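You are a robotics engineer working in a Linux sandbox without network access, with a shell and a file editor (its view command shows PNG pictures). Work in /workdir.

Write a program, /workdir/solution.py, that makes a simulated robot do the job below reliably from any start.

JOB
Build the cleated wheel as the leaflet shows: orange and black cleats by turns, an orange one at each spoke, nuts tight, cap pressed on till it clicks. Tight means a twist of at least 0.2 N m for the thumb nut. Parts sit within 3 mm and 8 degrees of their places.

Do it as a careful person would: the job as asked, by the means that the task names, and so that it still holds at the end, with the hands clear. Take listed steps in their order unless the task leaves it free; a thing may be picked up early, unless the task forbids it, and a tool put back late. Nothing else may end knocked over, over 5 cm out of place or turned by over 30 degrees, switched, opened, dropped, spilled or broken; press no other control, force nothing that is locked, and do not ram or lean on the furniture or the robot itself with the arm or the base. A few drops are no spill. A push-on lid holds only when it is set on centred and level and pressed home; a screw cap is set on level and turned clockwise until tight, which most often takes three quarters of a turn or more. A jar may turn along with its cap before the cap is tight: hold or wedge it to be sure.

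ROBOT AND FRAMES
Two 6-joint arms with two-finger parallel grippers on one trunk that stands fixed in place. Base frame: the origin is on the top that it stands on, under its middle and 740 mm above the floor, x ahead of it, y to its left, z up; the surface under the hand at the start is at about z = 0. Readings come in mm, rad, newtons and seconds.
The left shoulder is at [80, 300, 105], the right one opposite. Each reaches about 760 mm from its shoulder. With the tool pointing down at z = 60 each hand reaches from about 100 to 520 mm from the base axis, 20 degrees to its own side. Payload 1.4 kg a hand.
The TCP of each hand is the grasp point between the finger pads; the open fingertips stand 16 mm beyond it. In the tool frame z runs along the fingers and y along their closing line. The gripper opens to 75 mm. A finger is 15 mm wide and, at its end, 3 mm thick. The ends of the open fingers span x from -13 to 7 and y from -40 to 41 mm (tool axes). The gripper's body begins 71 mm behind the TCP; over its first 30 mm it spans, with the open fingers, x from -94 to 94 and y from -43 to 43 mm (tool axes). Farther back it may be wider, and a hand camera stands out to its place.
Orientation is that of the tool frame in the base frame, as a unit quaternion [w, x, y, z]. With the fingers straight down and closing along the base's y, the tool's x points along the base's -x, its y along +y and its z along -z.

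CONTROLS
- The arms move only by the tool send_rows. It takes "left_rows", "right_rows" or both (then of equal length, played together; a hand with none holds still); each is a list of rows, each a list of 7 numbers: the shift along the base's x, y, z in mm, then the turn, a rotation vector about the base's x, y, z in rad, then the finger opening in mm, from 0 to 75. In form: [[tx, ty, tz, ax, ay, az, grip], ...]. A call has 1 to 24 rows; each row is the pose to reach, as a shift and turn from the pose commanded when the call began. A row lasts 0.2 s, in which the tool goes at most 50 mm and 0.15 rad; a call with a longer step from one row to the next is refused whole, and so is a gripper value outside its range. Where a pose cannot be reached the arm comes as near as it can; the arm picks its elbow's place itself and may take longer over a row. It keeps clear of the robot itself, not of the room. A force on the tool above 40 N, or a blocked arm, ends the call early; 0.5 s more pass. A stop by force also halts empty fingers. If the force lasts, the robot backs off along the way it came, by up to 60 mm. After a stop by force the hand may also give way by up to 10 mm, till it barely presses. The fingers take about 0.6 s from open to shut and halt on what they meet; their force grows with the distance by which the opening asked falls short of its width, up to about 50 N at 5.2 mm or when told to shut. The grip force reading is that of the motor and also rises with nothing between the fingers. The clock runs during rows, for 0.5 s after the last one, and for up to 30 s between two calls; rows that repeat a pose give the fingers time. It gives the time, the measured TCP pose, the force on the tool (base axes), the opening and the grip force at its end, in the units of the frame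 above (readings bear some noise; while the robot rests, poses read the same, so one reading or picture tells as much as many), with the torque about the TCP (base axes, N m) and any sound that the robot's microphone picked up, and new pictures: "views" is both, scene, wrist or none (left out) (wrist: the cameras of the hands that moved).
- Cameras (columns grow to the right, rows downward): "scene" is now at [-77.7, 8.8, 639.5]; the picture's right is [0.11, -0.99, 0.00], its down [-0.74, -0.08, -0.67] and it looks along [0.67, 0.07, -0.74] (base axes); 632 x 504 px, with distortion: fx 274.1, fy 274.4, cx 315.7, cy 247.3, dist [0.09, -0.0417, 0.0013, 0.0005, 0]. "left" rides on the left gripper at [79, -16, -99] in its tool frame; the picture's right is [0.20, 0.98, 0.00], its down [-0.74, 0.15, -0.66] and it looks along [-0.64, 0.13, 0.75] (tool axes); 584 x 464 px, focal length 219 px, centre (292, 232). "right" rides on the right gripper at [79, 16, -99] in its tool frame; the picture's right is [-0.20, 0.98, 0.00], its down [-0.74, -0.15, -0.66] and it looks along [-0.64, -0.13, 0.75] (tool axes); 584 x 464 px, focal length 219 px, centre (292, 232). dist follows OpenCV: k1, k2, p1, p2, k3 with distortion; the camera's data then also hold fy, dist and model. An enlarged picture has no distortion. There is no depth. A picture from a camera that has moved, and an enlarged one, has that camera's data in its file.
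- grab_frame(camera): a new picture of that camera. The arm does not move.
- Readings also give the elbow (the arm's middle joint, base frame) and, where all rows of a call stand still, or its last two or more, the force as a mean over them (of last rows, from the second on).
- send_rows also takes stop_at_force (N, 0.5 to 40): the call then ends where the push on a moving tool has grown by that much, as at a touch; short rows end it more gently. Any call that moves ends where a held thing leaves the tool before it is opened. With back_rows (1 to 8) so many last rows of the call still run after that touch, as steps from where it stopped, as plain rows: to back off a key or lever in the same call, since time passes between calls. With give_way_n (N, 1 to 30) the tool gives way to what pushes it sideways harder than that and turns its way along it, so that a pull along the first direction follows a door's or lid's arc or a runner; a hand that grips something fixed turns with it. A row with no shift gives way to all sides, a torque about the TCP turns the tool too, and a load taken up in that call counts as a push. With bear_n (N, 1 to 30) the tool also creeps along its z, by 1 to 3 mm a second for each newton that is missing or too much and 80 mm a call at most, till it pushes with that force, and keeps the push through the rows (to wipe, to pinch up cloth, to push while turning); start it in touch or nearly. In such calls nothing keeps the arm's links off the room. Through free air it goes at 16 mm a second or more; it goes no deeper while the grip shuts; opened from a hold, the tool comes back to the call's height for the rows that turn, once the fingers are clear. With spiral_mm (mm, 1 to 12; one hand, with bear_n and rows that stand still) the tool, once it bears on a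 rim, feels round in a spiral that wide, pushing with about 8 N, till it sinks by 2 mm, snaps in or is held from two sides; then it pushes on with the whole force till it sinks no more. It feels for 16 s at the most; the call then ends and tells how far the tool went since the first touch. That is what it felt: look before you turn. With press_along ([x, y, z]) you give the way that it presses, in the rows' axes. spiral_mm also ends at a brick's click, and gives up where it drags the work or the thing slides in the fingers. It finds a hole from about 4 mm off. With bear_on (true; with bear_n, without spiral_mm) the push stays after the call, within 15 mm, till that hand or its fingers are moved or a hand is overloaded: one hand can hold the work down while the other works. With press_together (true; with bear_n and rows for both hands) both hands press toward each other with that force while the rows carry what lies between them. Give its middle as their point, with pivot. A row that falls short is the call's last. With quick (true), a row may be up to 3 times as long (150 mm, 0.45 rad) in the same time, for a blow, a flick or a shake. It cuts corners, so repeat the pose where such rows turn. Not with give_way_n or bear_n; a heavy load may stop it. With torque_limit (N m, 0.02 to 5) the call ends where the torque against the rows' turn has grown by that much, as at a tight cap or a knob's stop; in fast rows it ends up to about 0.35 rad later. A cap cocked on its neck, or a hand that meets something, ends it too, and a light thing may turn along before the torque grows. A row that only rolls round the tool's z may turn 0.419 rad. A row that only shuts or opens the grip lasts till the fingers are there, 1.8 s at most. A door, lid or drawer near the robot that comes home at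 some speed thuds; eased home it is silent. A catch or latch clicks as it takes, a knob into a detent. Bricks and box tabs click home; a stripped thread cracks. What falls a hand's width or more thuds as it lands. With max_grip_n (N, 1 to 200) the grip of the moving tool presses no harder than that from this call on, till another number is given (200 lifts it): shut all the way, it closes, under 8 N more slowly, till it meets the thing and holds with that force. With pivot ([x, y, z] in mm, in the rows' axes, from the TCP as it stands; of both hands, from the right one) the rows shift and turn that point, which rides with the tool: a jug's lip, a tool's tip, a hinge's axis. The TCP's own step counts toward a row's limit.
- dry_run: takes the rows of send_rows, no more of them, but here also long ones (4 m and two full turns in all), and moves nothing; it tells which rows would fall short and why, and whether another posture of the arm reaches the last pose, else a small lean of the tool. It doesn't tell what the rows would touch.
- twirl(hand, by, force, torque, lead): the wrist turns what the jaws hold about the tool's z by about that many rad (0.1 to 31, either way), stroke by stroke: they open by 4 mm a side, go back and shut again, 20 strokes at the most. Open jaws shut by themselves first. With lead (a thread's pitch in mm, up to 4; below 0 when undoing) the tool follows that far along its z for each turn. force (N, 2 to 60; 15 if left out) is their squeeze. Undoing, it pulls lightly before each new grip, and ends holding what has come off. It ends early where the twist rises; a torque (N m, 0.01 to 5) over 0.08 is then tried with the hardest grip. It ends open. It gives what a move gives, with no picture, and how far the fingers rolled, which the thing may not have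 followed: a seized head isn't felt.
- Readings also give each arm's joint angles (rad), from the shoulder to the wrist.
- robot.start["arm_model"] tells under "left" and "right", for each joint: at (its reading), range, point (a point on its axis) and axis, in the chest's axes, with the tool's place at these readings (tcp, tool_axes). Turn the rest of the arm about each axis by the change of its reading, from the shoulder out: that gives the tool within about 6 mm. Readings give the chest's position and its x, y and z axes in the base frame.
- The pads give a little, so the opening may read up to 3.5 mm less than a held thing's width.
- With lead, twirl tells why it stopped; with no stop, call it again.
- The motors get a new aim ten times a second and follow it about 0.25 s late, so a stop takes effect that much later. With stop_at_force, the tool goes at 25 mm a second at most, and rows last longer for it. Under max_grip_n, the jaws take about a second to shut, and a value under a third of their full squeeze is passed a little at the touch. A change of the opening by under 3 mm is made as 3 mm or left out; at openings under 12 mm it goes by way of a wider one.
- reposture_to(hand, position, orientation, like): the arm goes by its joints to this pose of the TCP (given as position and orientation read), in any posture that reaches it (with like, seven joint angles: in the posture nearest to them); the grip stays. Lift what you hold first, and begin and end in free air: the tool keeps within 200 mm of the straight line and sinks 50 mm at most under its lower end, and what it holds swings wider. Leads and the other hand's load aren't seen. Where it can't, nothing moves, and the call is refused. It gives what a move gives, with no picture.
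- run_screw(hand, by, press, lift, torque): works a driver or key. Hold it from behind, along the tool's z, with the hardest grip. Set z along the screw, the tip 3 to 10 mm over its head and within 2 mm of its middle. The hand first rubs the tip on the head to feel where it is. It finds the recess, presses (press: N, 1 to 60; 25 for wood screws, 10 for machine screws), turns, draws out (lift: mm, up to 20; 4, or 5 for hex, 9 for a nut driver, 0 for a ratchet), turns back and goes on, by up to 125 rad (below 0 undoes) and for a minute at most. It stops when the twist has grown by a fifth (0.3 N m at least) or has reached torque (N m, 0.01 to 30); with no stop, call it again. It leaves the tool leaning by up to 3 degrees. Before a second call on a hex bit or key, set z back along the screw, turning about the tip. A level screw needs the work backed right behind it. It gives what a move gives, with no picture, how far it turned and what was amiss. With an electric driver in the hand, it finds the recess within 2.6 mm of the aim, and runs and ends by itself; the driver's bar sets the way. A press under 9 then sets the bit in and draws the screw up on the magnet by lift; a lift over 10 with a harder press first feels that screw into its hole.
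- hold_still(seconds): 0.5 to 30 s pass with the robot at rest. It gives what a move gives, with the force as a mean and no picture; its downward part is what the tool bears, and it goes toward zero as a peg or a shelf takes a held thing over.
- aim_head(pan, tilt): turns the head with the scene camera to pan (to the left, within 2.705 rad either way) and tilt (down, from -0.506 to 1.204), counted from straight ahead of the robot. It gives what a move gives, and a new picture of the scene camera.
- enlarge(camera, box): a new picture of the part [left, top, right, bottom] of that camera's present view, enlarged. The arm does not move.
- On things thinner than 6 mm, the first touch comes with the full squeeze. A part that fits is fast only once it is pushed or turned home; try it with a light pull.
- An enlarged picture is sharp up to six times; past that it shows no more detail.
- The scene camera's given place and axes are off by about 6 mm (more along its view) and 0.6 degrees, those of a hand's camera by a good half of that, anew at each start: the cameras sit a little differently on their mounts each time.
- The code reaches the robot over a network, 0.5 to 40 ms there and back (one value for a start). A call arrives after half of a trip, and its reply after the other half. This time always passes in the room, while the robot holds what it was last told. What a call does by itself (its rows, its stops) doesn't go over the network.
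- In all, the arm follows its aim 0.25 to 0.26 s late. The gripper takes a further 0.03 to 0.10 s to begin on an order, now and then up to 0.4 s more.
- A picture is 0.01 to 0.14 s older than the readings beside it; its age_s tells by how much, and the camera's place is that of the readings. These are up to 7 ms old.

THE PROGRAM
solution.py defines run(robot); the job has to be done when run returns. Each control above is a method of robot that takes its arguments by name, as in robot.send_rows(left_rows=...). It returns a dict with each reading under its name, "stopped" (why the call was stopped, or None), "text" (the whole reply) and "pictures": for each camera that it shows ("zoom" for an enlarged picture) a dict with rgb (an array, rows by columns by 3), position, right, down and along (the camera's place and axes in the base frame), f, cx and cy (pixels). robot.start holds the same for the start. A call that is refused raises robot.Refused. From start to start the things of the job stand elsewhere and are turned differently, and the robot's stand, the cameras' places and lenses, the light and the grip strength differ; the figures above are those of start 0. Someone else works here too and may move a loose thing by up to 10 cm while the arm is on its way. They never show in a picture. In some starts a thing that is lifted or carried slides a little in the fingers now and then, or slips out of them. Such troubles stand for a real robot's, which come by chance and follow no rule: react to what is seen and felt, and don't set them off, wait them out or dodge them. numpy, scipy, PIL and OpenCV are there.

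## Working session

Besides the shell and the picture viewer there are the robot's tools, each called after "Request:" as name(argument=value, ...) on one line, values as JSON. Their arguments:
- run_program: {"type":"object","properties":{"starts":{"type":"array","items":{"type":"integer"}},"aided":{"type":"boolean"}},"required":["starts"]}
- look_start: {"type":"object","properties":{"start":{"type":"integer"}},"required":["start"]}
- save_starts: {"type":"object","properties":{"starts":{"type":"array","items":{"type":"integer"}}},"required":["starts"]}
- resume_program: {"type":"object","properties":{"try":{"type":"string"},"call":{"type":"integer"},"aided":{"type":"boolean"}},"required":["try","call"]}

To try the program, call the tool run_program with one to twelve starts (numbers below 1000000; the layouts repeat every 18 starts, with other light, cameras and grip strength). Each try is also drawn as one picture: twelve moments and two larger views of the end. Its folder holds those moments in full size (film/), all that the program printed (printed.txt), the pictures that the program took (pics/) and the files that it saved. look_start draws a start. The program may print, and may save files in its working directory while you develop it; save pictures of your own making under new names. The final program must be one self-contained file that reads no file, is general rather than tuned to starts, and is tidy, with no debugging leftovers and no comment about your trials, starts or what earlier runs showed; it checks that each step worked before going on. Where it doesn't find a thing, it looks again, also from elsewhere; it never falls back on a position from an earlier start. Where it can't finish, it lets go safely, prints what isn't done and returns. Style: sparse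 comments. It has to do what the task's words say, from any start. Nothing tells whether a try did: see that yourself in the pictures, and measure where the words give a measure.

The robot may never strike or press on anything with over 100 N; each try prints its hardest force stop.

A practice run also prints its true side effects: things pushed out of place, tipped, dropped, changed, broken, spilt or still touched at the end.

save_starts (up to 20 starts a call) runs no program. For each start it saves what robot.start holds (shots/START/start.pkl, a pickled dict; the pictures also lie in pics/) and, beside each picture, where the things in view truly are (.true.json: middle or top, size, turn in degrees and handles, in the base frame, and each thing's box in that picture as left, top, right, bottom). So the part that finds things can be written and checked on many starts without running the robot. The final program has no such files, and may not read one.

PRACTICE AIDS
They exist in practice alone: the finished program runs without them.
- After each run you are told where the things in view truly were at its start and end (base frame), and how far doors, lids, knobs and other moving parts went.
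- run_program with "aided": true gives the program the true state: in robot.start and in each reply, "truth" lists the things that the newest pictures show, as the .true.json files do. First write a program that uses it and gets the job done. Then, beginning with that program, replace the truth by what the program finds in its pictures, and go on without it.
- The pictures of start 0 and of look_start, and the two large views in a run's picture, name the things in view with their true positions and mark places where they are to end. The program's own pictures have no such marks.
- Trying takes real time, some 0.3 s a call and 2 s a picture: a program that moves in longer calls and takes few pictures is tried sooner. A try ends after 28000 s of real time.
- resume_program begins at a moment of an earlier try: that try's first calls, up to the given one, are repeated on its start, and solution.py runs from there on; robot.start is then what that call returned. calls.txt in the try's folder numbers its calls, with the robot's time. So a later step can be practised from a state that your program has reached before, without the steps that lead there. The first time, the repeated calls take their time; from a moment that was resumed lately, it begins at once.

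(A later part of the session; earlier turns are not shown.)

```bash
cd /workdir && sed -n 225,300p p/2_shapes.py; cat p/6b_shots.py p/7_paths.py
```

```text
        s.fillet((*a, 45), (*b, 45), face, Z, 0.8)
        s.fillet((*a, 0), (*b, 0), face, -Z, 0.8)
    s.pitch = 2.5
    for k in (0, 1, 4, 5, 6, 7, 10, 11):
        s.fillet((*outline[k], 0), (*outline[k], 45), faces[k - 1], faces[k], 0.8)
    s.fill(cv2.erode(s.inside(outline).astype('u1'), None), 0.2, 44.8)
    s.solid(0, 45, half=(5, 7), at=(5, 0))
    s.solid(0, 45, half=(length / 2, 3.5), at=(length / 2, 0))
    s.colours = [(colour, 45, [(2, -3), (2, 3), (7, 0), (13, -3), (13, 3), (length - 3, 0)])]
    s.symmetry = shift(s.middle) @ turn(X, angles(2)) @ shift(-s.middle)
    s.grips.add((10, 0, 37), 14, angles(2), range(-20, 41, 10))
    s.grips.add((length / 2, 0, 37), length, both_ways(np.pi / 2), range(-20, 41, 10), cost=0.25)
    for z, tilts, cost in ((36, (48, 54, 60), 0.5), (24, (75, 90), 0.5), (38, (70, 80, 90, 105), 0.8)):
        s.grips.add((10, 0, z), 14, angles(2), both_ways(*tilts), pad=11, cost=cost)
        s.grips.add((length / 2, 0, z), length, both_ways(*np.pi / 2 + np.array([0, dip, -dip])), both_ways(*tilts), pad=11, cost=cost)
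    s.grips.add((10, 0, 22.5), 45, angles(24), [90], pad=11, cost=0.8, rolls=[90])
    for z, (yaw, tilt) in itertools.product((22.5, 30, 38), ((0, 90), (np.pi, -90))):
        s.grips.add((4.5, 0, z), 12, [yaw], [tilt], pad=11, cost=1.2)
        s.grips.add((10, 0, z), 14, [yaw], [-tilt], pad=13, cost=1.5)
    s.pressed_at((7, 0, 45), 0)
    for attitude in (turn(Y, dip) @ turn(X, np.pi / 2), turn(Y, np.pi / 2), turn(Y, -np.pi / 2)):
        s.lies(attitude)
    return s


def rack_shape():
    s = Shape('cleat holder', 103, 4, (0, 0, 10))
    s.outline(box(99.6, 74.8), 4)
    s.solid(0, 4, half=(100, 75))
    s.fill(s.inside(box(99.6, 74.8)), 0, 3)
    for at in POCKETS:
        outer, inner = box(15.9, 10.9) + at, box(13.5, 8) + at
        s.outline(outer, 12.7, 1)
        s.outline(inner, 12.7, -1)
        s.fill(s.inside(outer) & ~s.inside(inner), 4, 12.7)
        s.solid(0, 13, half=(16, 11), at=at)
    s.colours = [('orange', 38, POCKETS[:6]), ('dark', 38, POCKETS[6:]),
                 ('not table', 4, lattice((-94, -50, 0, 50, 94), (-68, -25, 25, 68))),
                 ('not dark', 4, lattice((-50, 0, 50), (-68, -25, 25, 68)))]
    return s


def plate_shape():
    s = Shape('clamp plate', 77, 3, (0, 0, 4), 3)
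    disc = s.within(76) & ~s.within(14.43)
    for r, z in ((76, 4), (76, 0.3), (18.9, 15.5), (14.43, 15.5), (14.43, 0.3)):
        s.ring(r, z)
    windows = polar(-45.7, THIRDS)
    for r, at in [(14.15, at) for at in windows] + [(3.7, at) for at in STUDS]:
        s.ring(r, 4, at)
        s.ring(r, 0.3, at)
        disc &= ~s.within(r, at)
    s.fill(disc, 0, 4)
    s.fill(disc & s.within(18.9), 0, 15.5)
    s.solid(0, 4, 76)
    s.solid(0, 16, 19)
    s.colours = [('blue', 4, circle(68)), ('blue', 4, circle(27)), ('not blue', 4, circle(86)),
                 ('not blue', 4, np.vstack([circle(7, 6) + at for at in windows]))]
    s.grips.add((0, 0, 11.5), 38, angles(36)[:12], (0, 10, 20, 28, 35, 42), pad=11)
    s.pressed_at((0, 0, 16), 30)
    s.weight = 1.6
    return s


def round_shape(name, steps, rings, colours, head, foot, pitch=1.5):
    """A turned part from its steps (radius, low, high) and the rings (radius, height, bright) that show on it.

    head and foot are the height and width to grip it at from above and from below.
    """
    s = Shape(name, steps[-1][0] + 1, pitch, (0, 0, steps[-1][2] / 2), 24)
    for r, low, high in steps:
        s.tube(r, low + 1, high - 1)
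        s.fill(s.within(r), low, high - 1)
        s.solid(low, high, r)
    for r, z, bright in rings:
        s.ring(r, z, bright=bright)
# ---------------------------------------------------------------- parts that lie anyhow

VOXEL = 2.5
UNKNOWN = 0.45


class Shot:
    """A picture with its camera's pose and, at every fourth pixel, the depth of the known things in it."""

    def __init__(self, view, camera, robot):
        self.view, self.camera = view, camera
        self.rays = view.rays()[::4, ::4] @ camera[:3, :3].T
        self.depth = self.robot_depth = self.cast(robot, 3)

    def cast(self, solids, margin=0.0):
        return depths(self.camera[:3, 3], self.rays.reshape(-1, 3), solids, margin).reshape(self.rays.shape[:2])

    def furnish(self, known):
        self.depth = np.minimum(self.robot_depth, self.cast(placed(known)))

    def sees(self, P):
        """The rows and columns of points, and which of them are in the picture with nothing in front."""
        P = apply(inv(self.camera), P)
        u, v = np.round(np.clip(self.view.pixel(P), 0, self.view.size - 4)).astype(int).T
        return v, u, self.view.shows(P) & (self.depth[(v + 2) // 4, (u + 2) // 4] > P[:, 2] - 5)

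    def votes(self, P, colour, alike):
        """How much the colour at each point speaks for a part being there, if the solids alike have it too."""
        v, u, seen = self.sees(P)
        likeness = self.view.likeness(colour, norm(P.mean(0) - self.camera[:3, 3]))[v, u]
        explained = np.isfinite(self.cast(alike, 2))[(v + 2) // 4, (u + 2) // 4]
        return np.where(seen, np.minimum(likeness, np.where(explained, UNKNOWN, 1)), UNKNOWN)


def fit_all(shape, T, shots):
    """Fits a shape's edges to several pictures at once. Gives the share of them that are seen, and the pose."""
    edges = []
    for shot in shots:
        eye = (inv(T) @ shot.camera)[:3, 3]
        samples = shape.samples(eye)[::2]
        samples = samples[shot.sees(apply(T, samples[:, :3]))[2]]
        edges.append(samples[~shape.hides(samples[:, :3], eye)] - np.r_[shape.middle, np.zeros(4)])
    T, damping = T @ shift(shape.middle), inv(covariance([3] * 3 + [4 / shape.reach] * 3))
    for width in (2.5, 1.6, 1.0, 0.7):
        prior = damping * (2.5 / width) ** 2
        fits = [shot.view.fit(some, inv(shot.camera) @ T, np.zeros(6), prior, [width])
                for shot, some in zip(shots, edges) if len(some) > 8]
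        pull = sum(((info + prior) @ x for x, info, _ in fits), np.zeros(6))
        T = T @ twist(solve(sum((info for _, info, _ in fits), damping), pull))
    return sum(fit[2].sum() for fit in fits) / (sum(len(fit[2]) for fit in fits) + 40), T @ shift(-shape.middle)


class Hull:
    """The room near a point that several pictures leave for a part, beside the known shapes at their poses."""

    def __init__(self, shape, shots, known, point, radius):
        self.shape, self.shots = shape, shots
        self.corner = np.r_[point[:2] - radius, max(point[2] - radius, -2 * VOXEL)]
        axes = [np.arange(low, high, VOXEL) for low, high in zip(self.corner, point + radius)]
        P = np.stack(np.meshgrid(*axes, indexing='ij'), -1).reshape(-1, 3)
        alike = placed((other, T) for other, T in known if other in lookalikes(shape))
        volume = np.prod([0.1 + 0.9 * shot.votes(P, shape.colours[0][0], alike) for shot in shots], 0) ** (2 / len(shots))
        volume[P[:, 2] < -1] = -0.3
        for other, T in known:
            near = np.flatnonzero(norm(P - apply(T, other.middle), axis=1) < 1.3 * other.reach)
            volume[near[other.holds(apply(inv(T), P[near]))]] = -0.3
        volume = np.pad(volume.reshape([len(axis) for axis in axes])[1:-1, 1:-1, 1:-1], 1)
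        blobs = ndimage.gaussian_filter(np.maximum(volume - 0.5 * UNKNOWN, 1e-3), 2)
        self.seeds = RANDOM.choice(P, 300, p=(blobs ** 4).ravel() / (blobs ** 4).sum())
        self.volume = ndimage.gaussian_filter(volume, 0.6) + 0.3 * blobs

    def filling(self, poses):
        cells = np.round(apply(shift(-self.corner) @ poses / VOXEL, self.shape.body)).astype(int)
        return self.volume.take(np.ravel_multi_index(np.moveaxis(cells, -1, 0), self.volume.shape, mode='clip')).mean(-1)

    def jolted(self, poses, steps):
        return poses @ shift(self.shape.middle) @ twist(steps) @ shift(-self.shape.middle)

    def climb(self):
        """Shifts and turns many poses till the shape lies within the room, and yields the best unlike ones."""
        shape, n = self.shape, len(self.seeds)
        attitudes = rot(np.outer(angles(n), Z)) if shape.big else Rotation.random(n, random_state=RANDOM).as_matrix()
        poses = pose(attitudes, self.seeds) @ shift(-shape.middle)
        for size in np.geomspace(9, 0.8, 36):
            steps = RANDOM.normal(0, size * np.repeat([1, 1.4 / shape.reach], 3), (n, 8, 6))
            steps[:, 0] = 0
            trials = self.jolted(poses[:, None], steps)
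            poses = trials[np.arange(n), self.filling(trials).argmax(1)]
        scores = self.filling(poses)
        for _ in range(50):
            T = poses[scores.argmax()]
            apart = untwist(shift(-shape.middle) @ inv(T @ shape.symmetry)[:, None] @ poses @ shift(shape.middle))
            scores[norm(apart * np.repeat([1, shape.reach / 2], 3), axis=2).min(0) < 5] = -1
            yield T

    def judge(self, T):
        support, T = fit_all(self.shape, T, self.shots)
        return support * max(self.filling(T), 0) ** 0.5, support, T

    def best(self):
        """The merit, the support by edges and the pose that suit the pictures best."""
        fits = [self.judge(T) for T in self.climb()]
        for size in (0, 1, 0, 0.6, 0.3):
            fits = sorted(fits, key=lambda fit: -fit[0])[:3]
            for _, _, T in fits[:3]:
                steps = RANDOM.normal(0, size * np.repeat([2, 3 / self.shape.reach], 3), (8, 6))
                steps[:, 5] += (size == 0) * angles(8)
                fits += map(self.judge, self.jolted(T, steps))
        return max(fits, key=lambda fit: fit[0])
# ---------------------------------------------------------------- getting about

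MARGIN = 25.0
GUARD = 20.0  # the robot keeps its arms about this far apart, and its hands, counted as wide open, out of GUARDED
GUARDED = [(shift((60, y, 0)), (42, 110, 60, 0)) for y in (-300, 300)] + [(turn(Y, -0.38), (48, 31, 500, 0)), (up(0), (0, 0, 46, 72))]
RESTING = [2.5, 2.5, 0.7, 0.04, 0.04, 0.08]
LOCATED = [1, 1, 1, 0.03, 0.03, 0.04]


class Workspace(Scene):
    """Moves the arms without touching anything."""

    def solids(self, skip=None, floor=-2.0):
        solids = placed(self.known(skip)) + [(up(floor - 1000), (9000, 9000, 1000, 0))]
        robot = inv(self.table)[:3, 3]
        for way in (X, -X, Y, -Y):
            edge = abs(way[:2]) @ self.table_half
            if edge - robot @ way > 300:
                solids.append((self.table @ shift(way * (edge + 2000)), (2000, 2000, 2000, 0)))
        return solids

    def obstacles(self, arm):
        """What a travelling arm keeps off: the solids, the other arm and the layer in which unseen things may lie."""
        other = self.other(arm)
        centres, radii = other.balls(other.joints(), other.opening)
        own = GUARDED + [(other.at() @ shift((-44, 0, -45)), (50, 50, 70, GUARD))]
        own += [(shift(centre), (0, 0, r, r + GUARD)) for centre, r in zip(centres, radii) if r > 20]
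        return self.solids(floor=30 if self.stand.found else SPINDLE_TOP) + own

    def other(self, arm):
        return self.arms[arm is self.arms[0]]

    def nearest_arm(self, point):
        return min(self.arms, key=lambda arm: norm(point - arm.base))

    @staticmethod
    def clearance(arm, q, opening, solids, load=np.zeros((0, 3))):
        """How far the fingers with their load, and the rest of the arm, are from the nearest solid, per posture."""
        centres, radii = arm.balls(q, opening)
        upper_arm, fingers = centres[:, -4:], len(load) + 2 * len(FINGER_BALLS)
        centres = np.concatenate([apply(arm.chain(q)[-1], load), centres[:, :-4]], 1)
        gaps = norm(centres[:, :, None] - upper_arm[:, None], axis=3).min(2) - 45
        gaps[:, -4:] = np.inf
        gaps = np.minimum(gaps, distances(centres, solids, 85)) - np.r_[np.zeros(len(load)), radii[:-4]]
        return gaps[:, :fingers].min(1), gaps[:, fingers:].min(1)

    def travel(self, arm, goal):
        start, solids = arm.joints(), self.obstacles(arm)
        load = apply(arm.holding(), arm.held.shape.corners) if arm.held else np.zeros((0, 3))
        opening = max(arm.opening, arm.reading('opening'))

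        def drawn_back(q, rise, pull, aside=0):
            T = arm.chain(q)[-1]
            inward = unit((arm.base - T[:3, 3]) * (1, 1, 0))
            with contextlib.suppress(Trouble):
                return arm.reach(shift(rise * Z + pull * inward + aside * np.cross(Z, inward)) @ T)
            return q

        def batches():
            yield 1, [[]]
            ends = [(drawn_back(start, *way), drawn_back(goal, *way)) for way in lattice((0, 30, 70, 120), (0, 70, 150))]
            yield 1, [vias for a, b in ends for vias in ([a], [b], [a, b])]
            for tolerance in (10, 20, 1000):
                ways = RANDOM.uniform((-20, -100, -60), (250, 250, 60), (50, 2, 3))
                yield tolerance, [[drawn_back(start, *a), drawn_back(goal, *b)] for a, b in ways]

        def judge(vias):
            q = dense([start, *vias, goal], 24)
            gap = np.minimum(*self.clearance(arm, q, opening, solids, load))
            far = np.r_[0, np.cumsum(norm(np.diff(q, axis=0) * (300, 300, 300, 150, 150, 80), axis=1))]
            need = np.minimum(MARGIN, np.minimum(gap[0] + 0.2 * far, gap[-1] + 0.2 * (far[-1] - far)) - 3)
            lack = np.maximum(need - gap, 0).max() if gap.min() > min(gap[0], gap[-1], 8) - 4 else np.inf
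            return far[-1] + 100 * lack, lack, vias

        routes = []
        for tolerance, batch in batches():
            routes = sorted([*routes, *map(judge, batch)], key=lambda route: (route[1] > tolerance, route[0]))
            for _ in range(min(6, sum(lack <= tolerance for _, lack, _ in routes))):
                way = [*routes.pop(0)[2], goal]
                if 'fall short' not in arm.rehearse(way):
                    return arm.follow(way)
        arm.mishaps.append(goal)
        raise NoWay(f'no clear way for the {arm.name} arm')

    def park(self, arm, azimuth=0.0, coming=()):
        """Folds the arm up over its base, facing near the azimuth (outward is positive), clear of the other's postures."""
        other = self.other(arm)
        aside, lean = lattice(np.arange(-1.2, 2.3 - azimuth, 0.2), (0, -0.4, 0.5)).T
        q = np.array([(-azimuth - a, b - 0.35, 1.45 - b, 1.45, np.pi / 2, 0) for a, b in zip(aside, lean)])
        gap = np.minimum(*self.clearance(arm, q, 75, self.obstacles(arm)))
        merit = np.minimum(gap, MARGIN + 3) - abs(aside) - abs(lean)
        for posture in (other.joints(), *coming):
            apart = norm(arm.balls(q, 75)[0][:, :, None] - other.balls(posture, 75)[0], axis=3).min(2)
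            merit += 0.05 * np.minimum(apart, 150).sum(1) + 0.3 * np.minimum(apart.min(1), 150)
        if norm(q[merit.argmax()] - arm.joints()) > 0.25:
            self.travel(arm, q[merit.argmax()])

    def make_room(self, arm, postures=()):
        with contextlib.suppress(Trouble):
            self.park(self.other(arm), 0.3, postures)

    def go(self, arm, goal):
        self.make_room(arm, [goal])
        self.travel(arm, goal)

    def park_both(self, azimuth=0.0):
        for arm in sorted(self.arms, key=lambda arm: arm.at()[2, 3]):
            self.park(arm, azimuth)

    def face(self, arm, point, distance, roll=0.0, slant=(0, 0)):
        """Brings the hand's camera to where it sees a point beyond the fingertips, its sight slanting outward and aside."""
        self.make_room(arm)
        outward = unit((point - arm.base) * (1, 1, 0))
        aside = np.cross(Z, outward)
        lean, side, yaw, factor = lattice(np.arange(-0.2, 1.3, 0.2), np.arange(-0.75, 0.8, 0.25), angles(18), (1, 1.3, 1.7)).T
        R = (turn(aside, -lean) @ turn(outward, side) @ turn(Z, yaw) @ turn(Y, np.pi))[:, :3, :3]
        rays = R @ ((-0.34, 0, 0.94) if any(slant) else (-0.23, 0, 0.97)) * (distance * factor)[:, None]
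        q, room = arm.solve(pose(R, point - rays - R @ arm.eye.local[:3, 3]))
        askew = norm(unit(rays) - unit(slant @ np.array([outward, aside]) - Z), axis=1)
        cost = abs(q[:, 5] - roll) + (8 if any(slant) else 2) * askew + 2 * factor + abs(side)
        order = np.argsort(np.where(room > 0.05, cost, np.inf))[:min(400, (room > 0.05).sum())]
        if len(order):
            sight = distances(point - rays[order, None] * np.linspace(0.12, 1, 30)[:, None], self.solids(self.stand))
            cost[order] += 3 * (sight.min(1) < 0)
            order = order[np.minimum(*self.clearance(arm, q[order], 75, self.obstacles(arm))) > MARGIN]
        for goal in q[order[np.argsort(cost[order])[:30:10]]]:
            with contextlib.suppress(Trouble):
                arm.opening = 75.0
                self.travel(arm, goal)
                return True
        return False

    def calibrate(self, arm):
        """Learns the arm's errors from views of the stand."""
        for roll in (0, 1.3, -1.3):
            if self.face(arm, self.stand.middle(), 250, roll) and self.look(arm.eye, self.stand):
                self.look(arm.eye, self.stand)
        self.park(arm)

    def shoot(self, eye, point, radius):
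        view = eye.zoom(point, radius)
        self.measure(view, eye, self.stand)
        self.measure(view, eye, self.rack, NUDGED)
        balls = [ball for arm in self.arms for ball in zip(*arm.balls(arm.joints(), arm.reading('opening')))]
        return Shot(view, eye.at(), [(shift(at), (0, 0, r, r)) for at, r in balls if norm(at - eye.at()[:3, 3]) > 80])

    def scan(self, point, radius):
        """Pictures of a place from the head and from all round. Parts that they do not show in place count as lost."""
        arm, shots = self.nearest_arm(point), [self.shoot(self.head, point, radius)]
        for slant in ((0, 0.65), (0.7, 0), (0, -0.65), (-0.3, 0)):
            if self.face(arm, point, 145 + radius, 0, slant):
                shots.append(self.shoot(arm.eye, point, radius))
        for shot in shots:
            shot.furnish(self.known())
        for part in self.parts:
            if part.found and not part.seat and not part.shape.big and norm(part.middle() - point) < radius + 15:
                seen = sum(shot.sees(apply(part.at(), part.shape.body))[2].sum() for shot in shots)
                if seen > 60 and fit_all(part.shape, part.at(), shots)[0] < 0.28:
                    self.note('KNOCKED', part.shape.name, part.middle().round())
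                    part.lose()
        return shots

    def locate(self, part, point, radius):
        """Finds the pose of a part that lies anyhow within a radius of a point."""
        shots = []
        for least in (0.15, 0.25):
            shots += self.scan(point, radius)
            for shot in shots:
                shot.furnish(self.known())
            merit, support, T = Hull(part.shape, shots, self.known(), point, radius).best()
            self.note('HULL', part.shape, shots, point, radius, merit, support, T)
            if merit < least:
                return
            point, radius = apply(T, part.shape.middle)[0], part.shape.reach + 25
        if support > 0.42:
            part.put(inv(self.stand.at()) @ T, LOCATED, self.stand)
            part.found = True

    def find_fallen(self, part, eye, view, tried):
        shape, camera = BEARING if part.shape is BLACK else part.shape, eye.at()
        colour = shape.colours[0][0]
        pattern = [(colour, 10, np.vstack([circle(shape.reach * share) for share in (0.15, 0.9 if shape.big else 0.4)])),
                   ('not ' + colour, 10, circle(shape.reach + 14))]
        points = []
        for T in spots(view, camera, pattern, [0], self.open_view(view, eye, lookalikes(shape) + [ORANGE, NUT, CAP]), 2):
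            ray = np.linspace(T[:3, 3] + 10 * Z, camera[:3, 3], 150)[:100]
            points.append(ray[self.in_sight(view, eye, ray).argmax()])
        for point in points:
            if not part.found and point[2] < 140 and sum(norm(point - other) < 25 for other in tried) < 2:
                tried.append(point)
                self.locate(part, point, part.shape.reach + 35)

    def search(self, parts):
        """Looks for parts with the head, round where they were lost, and then wherever the table has been seen least."""
        within = (abs(apply(inv(self.table), GRID)[..., :2]) < self.table_half - 40).all(2)
        likely = np.exp(-norm(GRID - (parts[0] if parts[0].lost else self.stand).middle(), axis=2) / 400)
        unseen = likely * within * (np.min([norm(GRID - arm.base, axis=2) for arm in self.arms], 0) < 550)
        unseen[distances(GRID + Z, self.solids(floor=-100)) < 5] = 0
        tried = []
        for azimuth, haunts in [(0, parts[:1]), (1.0, [self.rack, self.stand])] + [(None, [])] * 16:
            if all(part.found for part in parts):
                return
            eyes = [self.head]
            if azimuth is None:
                point = GRID[cheapest(-cv2.GaussianBlur(unseen, (0, 0), 8) * (unseen > 0))]
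                unseen[norm(GRID - point, axis=2) < 80] *= 0.3
                arm = self.nearest_arm(point)
                eyes = [arm.eye, self.head] * self.face(arm, point, 280)
            else:
                self.park_both(azimuth)
            for eye in eyes:
                view = eye.whole()
                unseen *= 1 - 0.7 * overhead(view, eye.at(), self.open_view(view, eye, SHAPES), 10)
                for part in parts:
                    if not part.found and (part.shape.big or not part.lost):
                        self.find(part, eye, view)
                    if not part.found and part.lost:
                        self.find_fallen(part, eye, view, tried)
            for haunt in haunts:
                if parts[0].lost and not parts[0].found:
                    self.locate(parts[0], np.r_[haunt.middle()[:2], 20], 115)
        if not all(part.found for part in parts):
            raise Trouble('cannot find the ' + ', '.join(part.shape.name for part in parts if not part.found))

    def survey(self):
        for part in (self.leaflet, *self.nuts):
            self.find(part, self.head, self.head.first)
        self.park_both()
        self.find(self.leaflet, self.head, self.head.whole())
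        self.search([self.leaflet, self.stand, self.drum])
        for arm in self.arms:
            self.calibrate(arm)
        self.search(self.parts[3:10])
```

```bash
cd /workdir && cat p/8_job.py
```

```text
# ---------------------------------------------------------------- the job

NUDGED = np.array([8, 8, 0, 0, 0, 0.1])
SLIPPED = np.array([2.5, 2.5, 3, 0.07, 0.07, 0.1])
RAISED = np.array([0, 0, 10, 0, 0, 0])
GRIPPED = [0.7, 0.7, 0.4, 0.012, 0.012, 0.03]
SEATED = [0.4, 0.4, 0.3, 0.003, 0.003, 0.01]
FINGER_ROOM = 14
CLEAR = 20  # height over a grip at which the fingertips are clear of the part
REGRIP_COST = 2.0
FLEX = 0.45  # mm by which the readings overstate the travel, per newton
TIGHT = 0.24  # N m, with the wrist's own friction


class Seat:
    """Where a part belongs on its holder.

    over, entry and release are heights above that place: to come in at, to first meet the holder at, to let go at.
    """

    def __init__(self, holder, T, over, entry, release=0.0, push_fit=False):
        self.holder, self.local = holder, T
        self.over, self.entry, self.release, self.push_fit = over, entry, release, push_fit

    def at(self, x=None):
        return self.holder.at(x) @ self.local


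class Planner(Workspace):
    """Chooses arms and grips, and places on the table to change them at."""

    def strain(self, arm, part, holds, poses, heights, least_room=0.05, graze=0):
        """The cost per pose, symmetry and hold, with the part raised by each height; infinite where it won't do."""
        tools = np.reshape(poses, (-1, 1, 1, 4, 4)) @ part.shape.symmetry[:, None] @ holds.poses
        tilt = np.arccos(np.clip(-tools[..., 2, 2], -1, 1))
        cost, solids = np.full(tilt.shape, np.inf), self.solids(part)
        downward = np.argwhere(tilt < 1.1)
        q, room = arm.solve(up(heights)[:, None] @ tools[tuple(downward.T)])
        room = room.min(0)
        reachable = np.flatnonzero(room > least_room)
        for first in range(0, len(reachable), 500):
            n = reachable[first:first + 500]
            i = tuple(downward[n].T)
            fingers, hand = self.clearance(arm, q[0, n], holds.widths[i[2]] + FINGER_ROOM, solids)
            strain = 0.06 / room[n] + 1 / np.maximum(fingers, 0.5) + 6 / np.maximum(hand, 3) + tilt[i] * (0.5 + 2 * tilt[i])
            own = np.min([self.clearance(arm, postures[n], 75, GUARDED) for postures in q], (0, 1))
            across = np.maximum(norm(tools[i][:, :3, 3] - arm.base, axis=1) - 400, 0) * (tools[i][:, 0, 3] < arm.base[0] + 20)
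            strain += np.maximum(10 - own, 0) ** 2 / 60 + across / 30 + arm.dread(q[0, n])
            cost[i] = np.where((fingers > -graze) & (hand > 4), strain + (fingers < 0) * (5 - 2 * fingers), np.inf)
        return cost

    def picking(self, part, poses, graze=0):
        """The cost per arm, pose, symmetry and grip. The open fingers may brush things by graze."""
        return np.array([self.strain(arm, part, part.shape.grips, poses, [0, 15], graze=graze) for arm in self.arms])

    def seating(self, arm, part, holds, seat, least_room=0.05):
        return self.strain(arm, part, holds, seat.at(), [seat.release, seat.over], least_room)[0]

    def finishing(self, part, seat):
        """The cost per arm and grip of going straight to the seat."""
        grips = part.shape.grips
        return np.array([self.seating(arm, part, grips, seat).min(0) + grips.costs for arm in self.arms])

    def rests(self, part):
        """Poses for the part on free places of the table, handy for either arm or for both."""
        points = GRID[::6, ::6].reshape(-1, 3)
        edge = (self.table_half - abs(apply(inv(self.table), points)[:, :2])).min(1)
        gap = np.minimum(distances(points + Z, self.solids(part, -1000), 130), edge)
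        far = np.array([abs(norm((points - arm.base)[:, :2], axis=1) - 300) for arm in self.arms])
        chosen = []
        for cost in [far.max(0)] * 3 + [far[0], far[1]] * 3:
            cost = np.where(gap > part.shape.reach + 15, cost - 2 * gap, np.inf)
            if np.isfinite(cost).any():
                chosen.append(shift(points[cost.argmin()]) @ turn(Z, angles(12))[:, None] @ np.array(part.shape.rests))
                gap[norm(points - points[cost.argmin()], axis=1) < 70] = 0
        return np.reshape(chosen, (-1, 4, 4))

    def outlook(self, part, seat, rests):
        """The cost of finishing by way of the rests: per arm and grip when held, and per rest."""
        at_rest = self.picking(part, rests).min(2)
        held = direct = self.finishing(part, seat)
        for _ in range(4):
            resting = (at_rest + held[:, None]).min((0, 2)) + REGRIP_COST
            held = np.minimum(direct, (at_rest + resting[:, None]).min(1, initial=np.inf) + part.shape.grips.costs)
        return held, resting

    def admitted(self, part, holds, cost):
        """The cheapest arm, hold and width that the robot's own guard admits, and the offset to come in from."""
        for a, s, k in sorted(np.argwhere(np.isfinite(cost)), key=lambda i: cost[tuple(i)])[:300]:
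            arm, hold = self.arms[a], part.shape.symmetry[s] @ holds.poses[k]
            T = part.at() @ hold
            self.make_room(arm, [arm.reach(T)])
            if arm.may_take(T) and arm.may_take(up(CLEAR) @ T):
                for hover in 50 * Z + np.outer((0, 20, 40), unit((T[:3, 3] - self.nearest_arm(T[:3, 3]).base) * (1, 1, 0))):
                    if arm.may_take(shift(hover) @ T):
                        self.note('PLAN', part.shape.name, cost[a, s, k].round(2), arm.name, k, np.degrees(np.arccos(-hold[2, 2])).round(), hover.round())
                        return arm, hold, holds.widths[k], hover
        raise Trouble(f'no way to get at the {part.shape.name}')

    def choose_grip(self, part, seat):
        picking = self.picking(part, part.at(), 5)[:, 0]
        direct = picking + self.finishing(part, seat)[:, None]
        with contextlib.suppress(Trouble):
            return self.admitted(part, part.shape.grips, np.where(direct < picking.min() + REGRIP_COST + 1, direct, np.inf))
        return self.admitted(part, part.shape.grips, picking + self.outlook(part, seat, self.rests(part))[0][:, None])

    def choose_place(self, arm, part, seat, regrip):
        """Where the held part goes next: a pose on the table, or None for its seat."""
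        hold = Holds([inv(arm.holding())])
        hold.widths += arm.reading('opening') - 4
        cost, place = self.seating(arm, part, hold, seat, 0.02), None
        if regrip or np.isinf(cost.min()):
            rests = self.rests(part)
            cost = self.strain(arm, part, hold, rests, [3, 15])[..., 0] + self.outlook(part, seat, rests)[1][:, None]
            if not np.isfinite(cost).any():
                raise Trouble(f'no place to set the {part.shape.name} down')
            cost, place = cost[cheapest(cost)[0]], rests[cheapest(cost)[0]]
        part.attach(arm, np.zeros(6), inv(part.shape.symmetry[cost.argmin()]))
        return place

    def choose_pair(self, parts, seats):
        """Matches like parts to their seats and gives the next pair.

        Fallen parts and hard seats come early, parts that are hard to get at late.
        """
        picking = np.array([self.picking(part, part.at()).min((1, 2)) for part in parts])
        finishing = np.array([self.finishing(parts[0], seat) for seat in seats])
        cost = np.minimum((picking[:, None] + finishing).min((2, 3)), 10)
        haste = [20 * part.lost - 2 * least for part, least in zip(parts, picking.min((1, 2)))]
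        i, k = max(zip(*linear_sum_assignment(cost)), key=lambda pair: cost[pair] % 10 + haste[pair[0]])
        return parts[i], seats[k]


class Job(Planner):
    def approach(self, arm, T, opening):
        arm.opening = opening
        self.go(arm, arm.reach(T))

    def pick(self, part, arm, grip, width, hover):
        rooms = FINGER_ROOM - np.array([0, 3, 6])
        gaps = self.clearance(arm, np.tile(arm.reach(part.at() @ grip), (3, 1)), width + rooms, self.solids(part, -100))[0]
        self.approach(arm, shift(hover) @ part.at() @ grip, width + rooms[np.minimum(gaps, 2).argmax()])
        if part.parent is self.rack:
            self.look(arm.eye, self.rack, NUDGED)
        for height in (CLEAR, 0):
            if not self.look(arm.eye, part, part.in_own_axes(NUDGED)) and not (part.lost and len(arm.mishaps) > 2):
                part.lose()
                raise Trouble(f'the {part.shape.name} is not where it was')
            arm.glide(up(height) @ part.at() @ grip)
        self.look(arm.eye, part)
        arm.creep(part.at() @ grip, 10 * Z, 1.5)
        arm.grip(0)
        self.note('PICK', width, gaps, arm.reading('opening'))
        if abs(arm.reading('opening') - width + 1.2) > 3.5:
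            part.lose()
            raise Trouble(f'missed the {part.shape.name}')
        part.attach(arm, GRIPPED)
        part.local = shift(-Y * (part.local @ grip)[1, 3]) @ part.local
        arm.held = part
        self.draw_out(arm, part)
        arm.glide(shift(1.2 * hover) @ arm.at())
        self.look(arm.eye, part, SLIPPED)

    def draw_out(self, arm, part):
        """Brings a part out from under the wheel, if it lies there."""
        P = apply(part.at(), part.shape.corners) - self.stand.at()[:3, 3]
        under = WHEEL_RADIUS + 4 - norm(P[:, :2], axis=1).min()
        if under > 0 and P[:, 2].min() < 20 and part.lost:
            arm.glide(shift(under * unit(P.mean(0) * (1, 1, 0)) + 2 * Z) @ arm.at(), 30)

    def let_go(self, arm, T, sigma, holder=None):
        arm.grip(arm.reading('opening') + 11)
        arm.held.put(T, sigma, holder)
        arm.held = None
        arm.glide(up(50) @ arm.at())
        self.belief.fade(arm.slack, 0, SLACK)

    def set_down(self, arm, part, T):
        self.note('SETDOWN', T[:3].round(2).tolist())
        self.go(arm, arm.reach(up(50) @ T @ inv(arm.holding())))
        self.look(arm.eye, part, SLIPPED)
        arm.carry(up(10) @ T)
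        self.look(arm.eye, part, SLIPPED)
        arm.carry(up(-3) @ T, 20, push=0)
        self.let_go(arm, T, np.zeros(6))
        part.lay(T, RESTING)

    def look_at_wheel(self, eye):
        view = self.frame(eye, self.stand, 0)
        for part in (self.stand, self.drum, self.plate):
            if part.seat or part is self.stand:
                self.measure(view, eye, part)

    def miss(self, arm, part, seat, both_eyes=True):
        """Looks how far the held part is from its seat."""
        part.blur([0.15, 0.15, 0.15, 0.003, 0.003, 0.005])
        self.look_at_wheel(arm.eye)
        if not self.look(arm.eye, part, SLIPPED):
            self.look(arm.eye, part, 2.5 * SLIPPED)
        if both_eyes and self.in_sight(self.head.first, self.head, apply(part.at(), part.shape.body), part).mean() > 0.3:
            self.look(self.head, part)
        miss = untwist(part.seen_from(seat)())
        self.note('miss', miss * (1, 1, 1, 1000, 1000, 1000))
        return miss

    def align(self, arm, part, seat, goal, tolerance):
        for n in range(4):
            miss = self.miss(arm, part, seat, n == 0) - np.r_[goal, 0, 0, 0]
            if abs(miss[2]) < 3.5 and norm(miss[:2]) < (1.5 + 0.2 * n) * tolerance:
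                return
            if norm(miss[:3]) > 4 or norm(miss[3:]) > 0.02 or norm(miss[:2]) > 1.5:
                arm.carry(seat.at() @ shift(goal), 40)
            arm.creep(seat.at() @ shift(goal) @ inv(arm.holding()), arm.holding()[:3, 3], tolerance)

    def sink(self, arm, seat, contact, most):
        """Pushes a part down its seat, harder whenever nothing gives, then twisting it to and fro.

        contact is the part's pose in the tool.
        """
        def height():
            return (inv(seat.at()) @ arm.at() @ contact)[2, 3]

        force, twists = 0, [0] + [0.2, -0.2, 0.3, -0.3, 0.3, -0.3, 0] * seat.push_fit
        while twists and not arm.snapped and height() > -3 - FLEX * (force + 5):
            before = height()
            goal = seat.at() @ up(before - 6) @ turn(Z, twists[0]) @ inv(contact)
            if not twists[0] or arm.solve(goal)[1] > 0.02 and arm.may_take(goal):
                arm.glide(goal, 20, push=force)
            self.note('SINK', force, height().round(1), arm.reading('contact_force'), len(twists))
            if before - height() < 3:
                if max(arm.reading('contact_force')[2], force - 3) < most:
                    force += 3
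                else:
                    twists.pop(0)
        arm.relax()

    def skirt(self, arm, goal):
        """Leads the tool round the open drum on its way to a pose at the far side."""
        here, there = (np.array([arm.at(), goal])[:, :2, 3] - self.drum.at()[:2, 3]) @ (1, 1j)
        swing = np.angle(here / there)
        via = shift((*polar(125, np.angle(there) + swing / 2) - (there.real, there.imag), 0)) @ goal
        q, room = arm.solve(via[None])
        if abs(swing) > 1.5 and room > 0.05 and min(self.clearance(arm, q, 40, self.solids() + GUARDED)) > MARGIN:
            with contextlib.suppress(NoWay):
                self.go(arm, q[0])

    def insert(self, arm, part, seat):
        over = seat.at() @ up(seat.over + 10) @ inv(arm.holding())
        if part in self.cleats:
            self.skirt(arm, over)
        self.go(arm, arm.reach(over))
        self.align(arm, part, seat, seat.over * Z, 3)
        caught = max(seat.entry - 12, (seat.entry + seat.release) / 2)
        for attempt in range(8):
            offset = level([polar(0.6 * np.sqrt(max(attempt - 1, 0)), 2.4 * attempt)], 0)[0]
            arm.carry(seat.at() @ shift(offset + (seat.entry + 5) * Z), 40)
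            self.belief.fade(arm.slack, attempt == 0, SLACK)
            self.align(arm, part, seat, offset + (seat.entry + 4.5) * Z, 0.5)
            arm.carry(seat.at() @ shift(offset + (seat.entry - 12) * Z), 20, push=0)
            self.note('PECK', untwist(part.seen_from(seat)()) * (1, 1, 1, 1000, 1000, 1000))
            if seat.push_fit:
                self.sink(arm, seat, arm.holding(), 18)
            elif seat.release + 2 < part.seen_from(seat)()[2, 3] < seat.entry - 6.5:
                arm.carry(seat.at() @ up(seat.release - 4), 30, push=0)
            self.belief.blur(arm.slack, [1.5, 1.5, 2.5, 0.012, 0.012, 0.012])
            miss = self.miss(arm, part, seat)
            if arm.snapped or miss[2] < caught or seat.push_fit and norm(miss[:2]) < 1 and miss[2] < seat.entry - 1:
                break
            if abs(miss[2] - seat.entry) < 3 + 2 * attempt:
                # It stands on the rim, which tells its height and so its depth in the picture.
                on_rim = up(seat.entry - 0.2 - miss[2]) @ twist(miss)
                self.belief.update(part.seen_from(seat), on_rim, covariance([1e3, 1e3, 0.3, 10, 10, 10]))
                self.note('RIM', untwist(part.seen_from(seat)()) * (1, 1, 1, 1000, 1000, 1000))
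        else:
            raise Misfit(f'the {part.shape.name} does not go in')
        part.seat = seat
        self.let_go(arm, seat.local @ up(seat.release * (part.shape is NUT)), SEATED, seat.holder)

    def height(self, part):
        """Looks how high a part stands on its seat."""
        arm = min(self.arms, key=lambda arm: norm(arm.at()[:3, 3] - part.middle()))
        for roll in (None, 0):
            if roll is None or self.face(arm, part.middle(), 200, roll):
                self.look_at_wheel(arm.eye)
                part.blur(RAISED / 5)
                if sum(self.look(eye, part, RAISED) for eye in (arm.eye, self.head)) > 0.45:
                    self.note('SEATED', untwist(part.seen_from(part.seat)()) * (1, 1, 1, 1000, 1000, 1000))
                    return part.seen_from(part.seat)()[2, 3]
        part.lose()
        raise Trouble(f'the {part.shape.name} is not in its place')

    def stroke(self, arm, nut):
        """The postures on the nut along the longest clockwise stroke."""
        T = nut.at() @ turn(Z, -angles(72))
        q, room = arm.solve(T @ NUT.grips.poses[0] @ inv(twist(self.belief.x[arm.slack])))
        fingers, hand = self.clearance(arm, q, 38, self.solids(nut))
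        good = (room > 0.025) & (fingers > 1) & (hand > 10)
        lengths = [np.roll(good, -first).argmin() for first in range(72)]
        return np.roll(q, -np.argmax(lengths), 0)[:max(lengths)]

    def tighten(self, nut):
        """Runs a nut down with a light grip, then turns it with the full grip till the twist shows that it is tight."""
        arm = max(self.arms, key=lambda arm: len(self.stroke(arm, nut)) - norm(nut.middle() - arm.base) / 100)
        q = self.stroke(arm, nut)
        if len(q) < 10:
            raise Trouble('no room to turn a thumb nut')
        grip = inv(nut.at()) @ arm.chain(q[len(q) // 2])[-1]
        self.approach(arm, up(30) @ nut.at() @ grip, 38)
        self.look_at_wheel(arm.eye)
        arm.glide(nut.at() @ grip)
        down = False
        for _ in range(6 + 500 // len(q)):
            q = self.stroke(arm, nut)
            arm.follow(q[abs(q[:, 5] - arm.joints()[5]).argmin()::-1], rate=1.6)
            arm.grip(0, 200 if down else 30)
            twists = []
            for posture in q[1:9 * down]:
                arm.follow([posture], push=0)
                twists.append(arm.reading('moment')[2])
            self.note('TWISTS', np.array(twists), arm.reading('grip_force'))
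            if down and np.mean(twists[-5:]) > TIGHT:
                arm.grip(38)
                arm.glide(up(50) @ arm.at())
                return
            arm.follow(q[8 * down:], push=0, rate=1.6)
            down = arm.reading('moment')[2] > 0.11
            self.note('STROKE', len(q), arm.reading('moment'), nut.seen_from(nut.seat)()[2, 3].round(1))
            nut.local = nut.local @ up(-np.clip(nut.seen_from(nut.seat)()[2, 3], 0, (len(q) - 1) / 72))
            arm.grip(36)
        raise Trouble('a thumb nut does not get tight')

    def press(self, part):
        """Presses a part down its seat with the fingertips."""
        pushes = part.shape.pushes
        cost = np.array([self.strain(arm, part, pushes, part.at(), [5, 10])[0] + pushes.costs for arm in self.arms])
        arm, push, width, _ = self.admitted(part, pushes, cost)
        self.approach(arm, up(25) @ part.at() @ push, width)
        self.look_at_wheel(arm.eye)
        arm.glide(up(6) @ part.at() @ push, 40)
        arm.creep(up(6) @ part.at() @ push, TIP * Z, 0.7)
        self.sink(arm, part.seat, inv(push), 27 if part.seat.push_fit else 7)
        arm.glide(up(40) @ arm.at())
        arm.grip(50)

    def settle(self, part):
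        """Checks a part that was let go on its seat, and brings it home."""
        if part.shape is NUT:
            self.height(part)
            self.tighten(part)
        for presses in range(4):
            if presses:
                self.press(part)
            fast = {CAP: any(arm.snapped for arm in self.arms), BEARING: presses}.get(part.shape, True)
            if self.height(part) < 2 and fast:
                return
        raise Trouble(f'the {part.shape.name} does not go home')

    def back_off(self, part, seat):
        """Gets the hands clear after a trouble. A part that has left the fingers over its seat may have dropped in."""
        for arm in self.arms:
            arm.mishaps.append(arm.joints())
            if arm.held:
                arm.grip(0)
            if arm.held and arm.reading('opening') < 3:
                arm.held = None
                self.check_seat(part, seat, seat.over + 15) or part.lose()
            if distances(arm.at()[:3, 3], self.solids()) < 65:
                if not arm.held:
                    arm.grip(arm.reading('opening') + 10)
                arm.glide(up(50) @ arm.at())
                self.belief.fade(arm.slack, 0, SLACK)

    @staticmethod
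    def check_seat(part, seat, height):
        """Takes a part that is in line with its seat, below a height, to be on it."""
        T = part.seen_from(seat)() @ part.shape.symmetry
        miss = untwist(T)
        if ((norm(miss[:, :2], axis=1) < 4) & (abs(miss[:, 2]) < height) & (norm(miss[:, 3:], axis=1) < 0.2)).any():
            part.put(seat.local, SEATED, seat.holder)
            part.seat = seat
        return part.seat

    def bring(self, part, seat, regrip):
        for _ in range(5):
            if part.seat:
                return self.settle(part)
            if part.parent not in self.arms:
                self.pick(part, *self.choose_grip(part, seat))
                regrip = False
            place = self.choose_place(part.parent, part, seat, regrip)
            if place is None:
                self.insert(part.parent, part, seat)
            else:
                self.set_down(part.parent, part, place)
        raise Trouble(f'no grip brings the {part.shape.name} to its place')

    def install(self, parts, seats):
        """Puts one of the like parts on one of the seats, and gives these two."""
        for arm in self.arms:
            arm.mishaps.clear()
        (part, seat), reason = self.choose_pair(parts, seats), None
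        for attempt in range(14):
            try:
                if attempt:
                    self.back_off(part, seat)
                if not part.found:
                    self.search([part])
                    self.check_seat(part, seat, seat.entry - 5)
                    for knocked in self.parts:
                        if not knocked.found and not knocked.done:
                            self.locate(knocked, knocked.middle(), 90)
                if attempt and not part.seat and part.parent not in self.arms:
                    part, seat = self.choose_pair(parts, seats)
                self.bring(part, seat, attempt > 1 or isinstance(reason, Misfit))
                return part, seat
            except (Trouble, self.robot.Refused) as trouble:
                self.note('TROUBLE', trouble)
                reason = trouble
        self.put_aside(part, seat)
        raise reason

    def put_aside(self, part, seat):
        for _ in range(3):
            with contextlib.suppress(Trouble, self.robot.Refused):
                self.back_off(part, seat)
                if part.parent in self.arms:
                    self.set_down(part.parent, part, self.choose_place(part.parent, part, seat, True))
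                return

    def steps(self):
        slots = [Seat(self.drum, turn(Z, angle) @ shift(66 * X), 54, 46, 24) for angle in angles(12)]
        return [([self.drum], [Seat(self.stand, up(34), 92, 66.5)]),
                (self.cleats[:6], slots[1::2]),
                (self.cleats[6:], slots[::2]),
                ([self.plate], [Seat(self.stand, up(80), 46, 20.5)]),
                (self.nuts, [Seat(self.stand, shift((*stud, 84)), 30, 16.5, 6) for stud in STUDS]),
                ([self.bearing], [Seat(self.stand, up(84), 46, 36, push_fit=True)]),
                ([self.cap], [Seat(self.stand, up(110), 20, 9.5, push_fit=True)])]

    def build(self):
        self.survey()
        self.note('CK', self)
        for parts, seats in self.steps():
            while seats:
                part, seat = self.install([part for part in parts if not part.done], seats)
                seats.remove(seat)
                part.done = True
                self.note('CK', self)

    def note(self, *words):
        pass


def run(robot):
    job = Job(robot)
    try:
        job.build()
        print('The wheel is built.')
    except (Trouble, robot.Refused) as trouble:
        print(f'Gave up: {trouble}. Not done:', ', '.join(part.shape.name for parts, _ in job.steps() for part in parts if not part.done))
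    for _ in range(3):
        with contextlib.suppress(Trouble, robot.Refused):
            return job.park_both()
```

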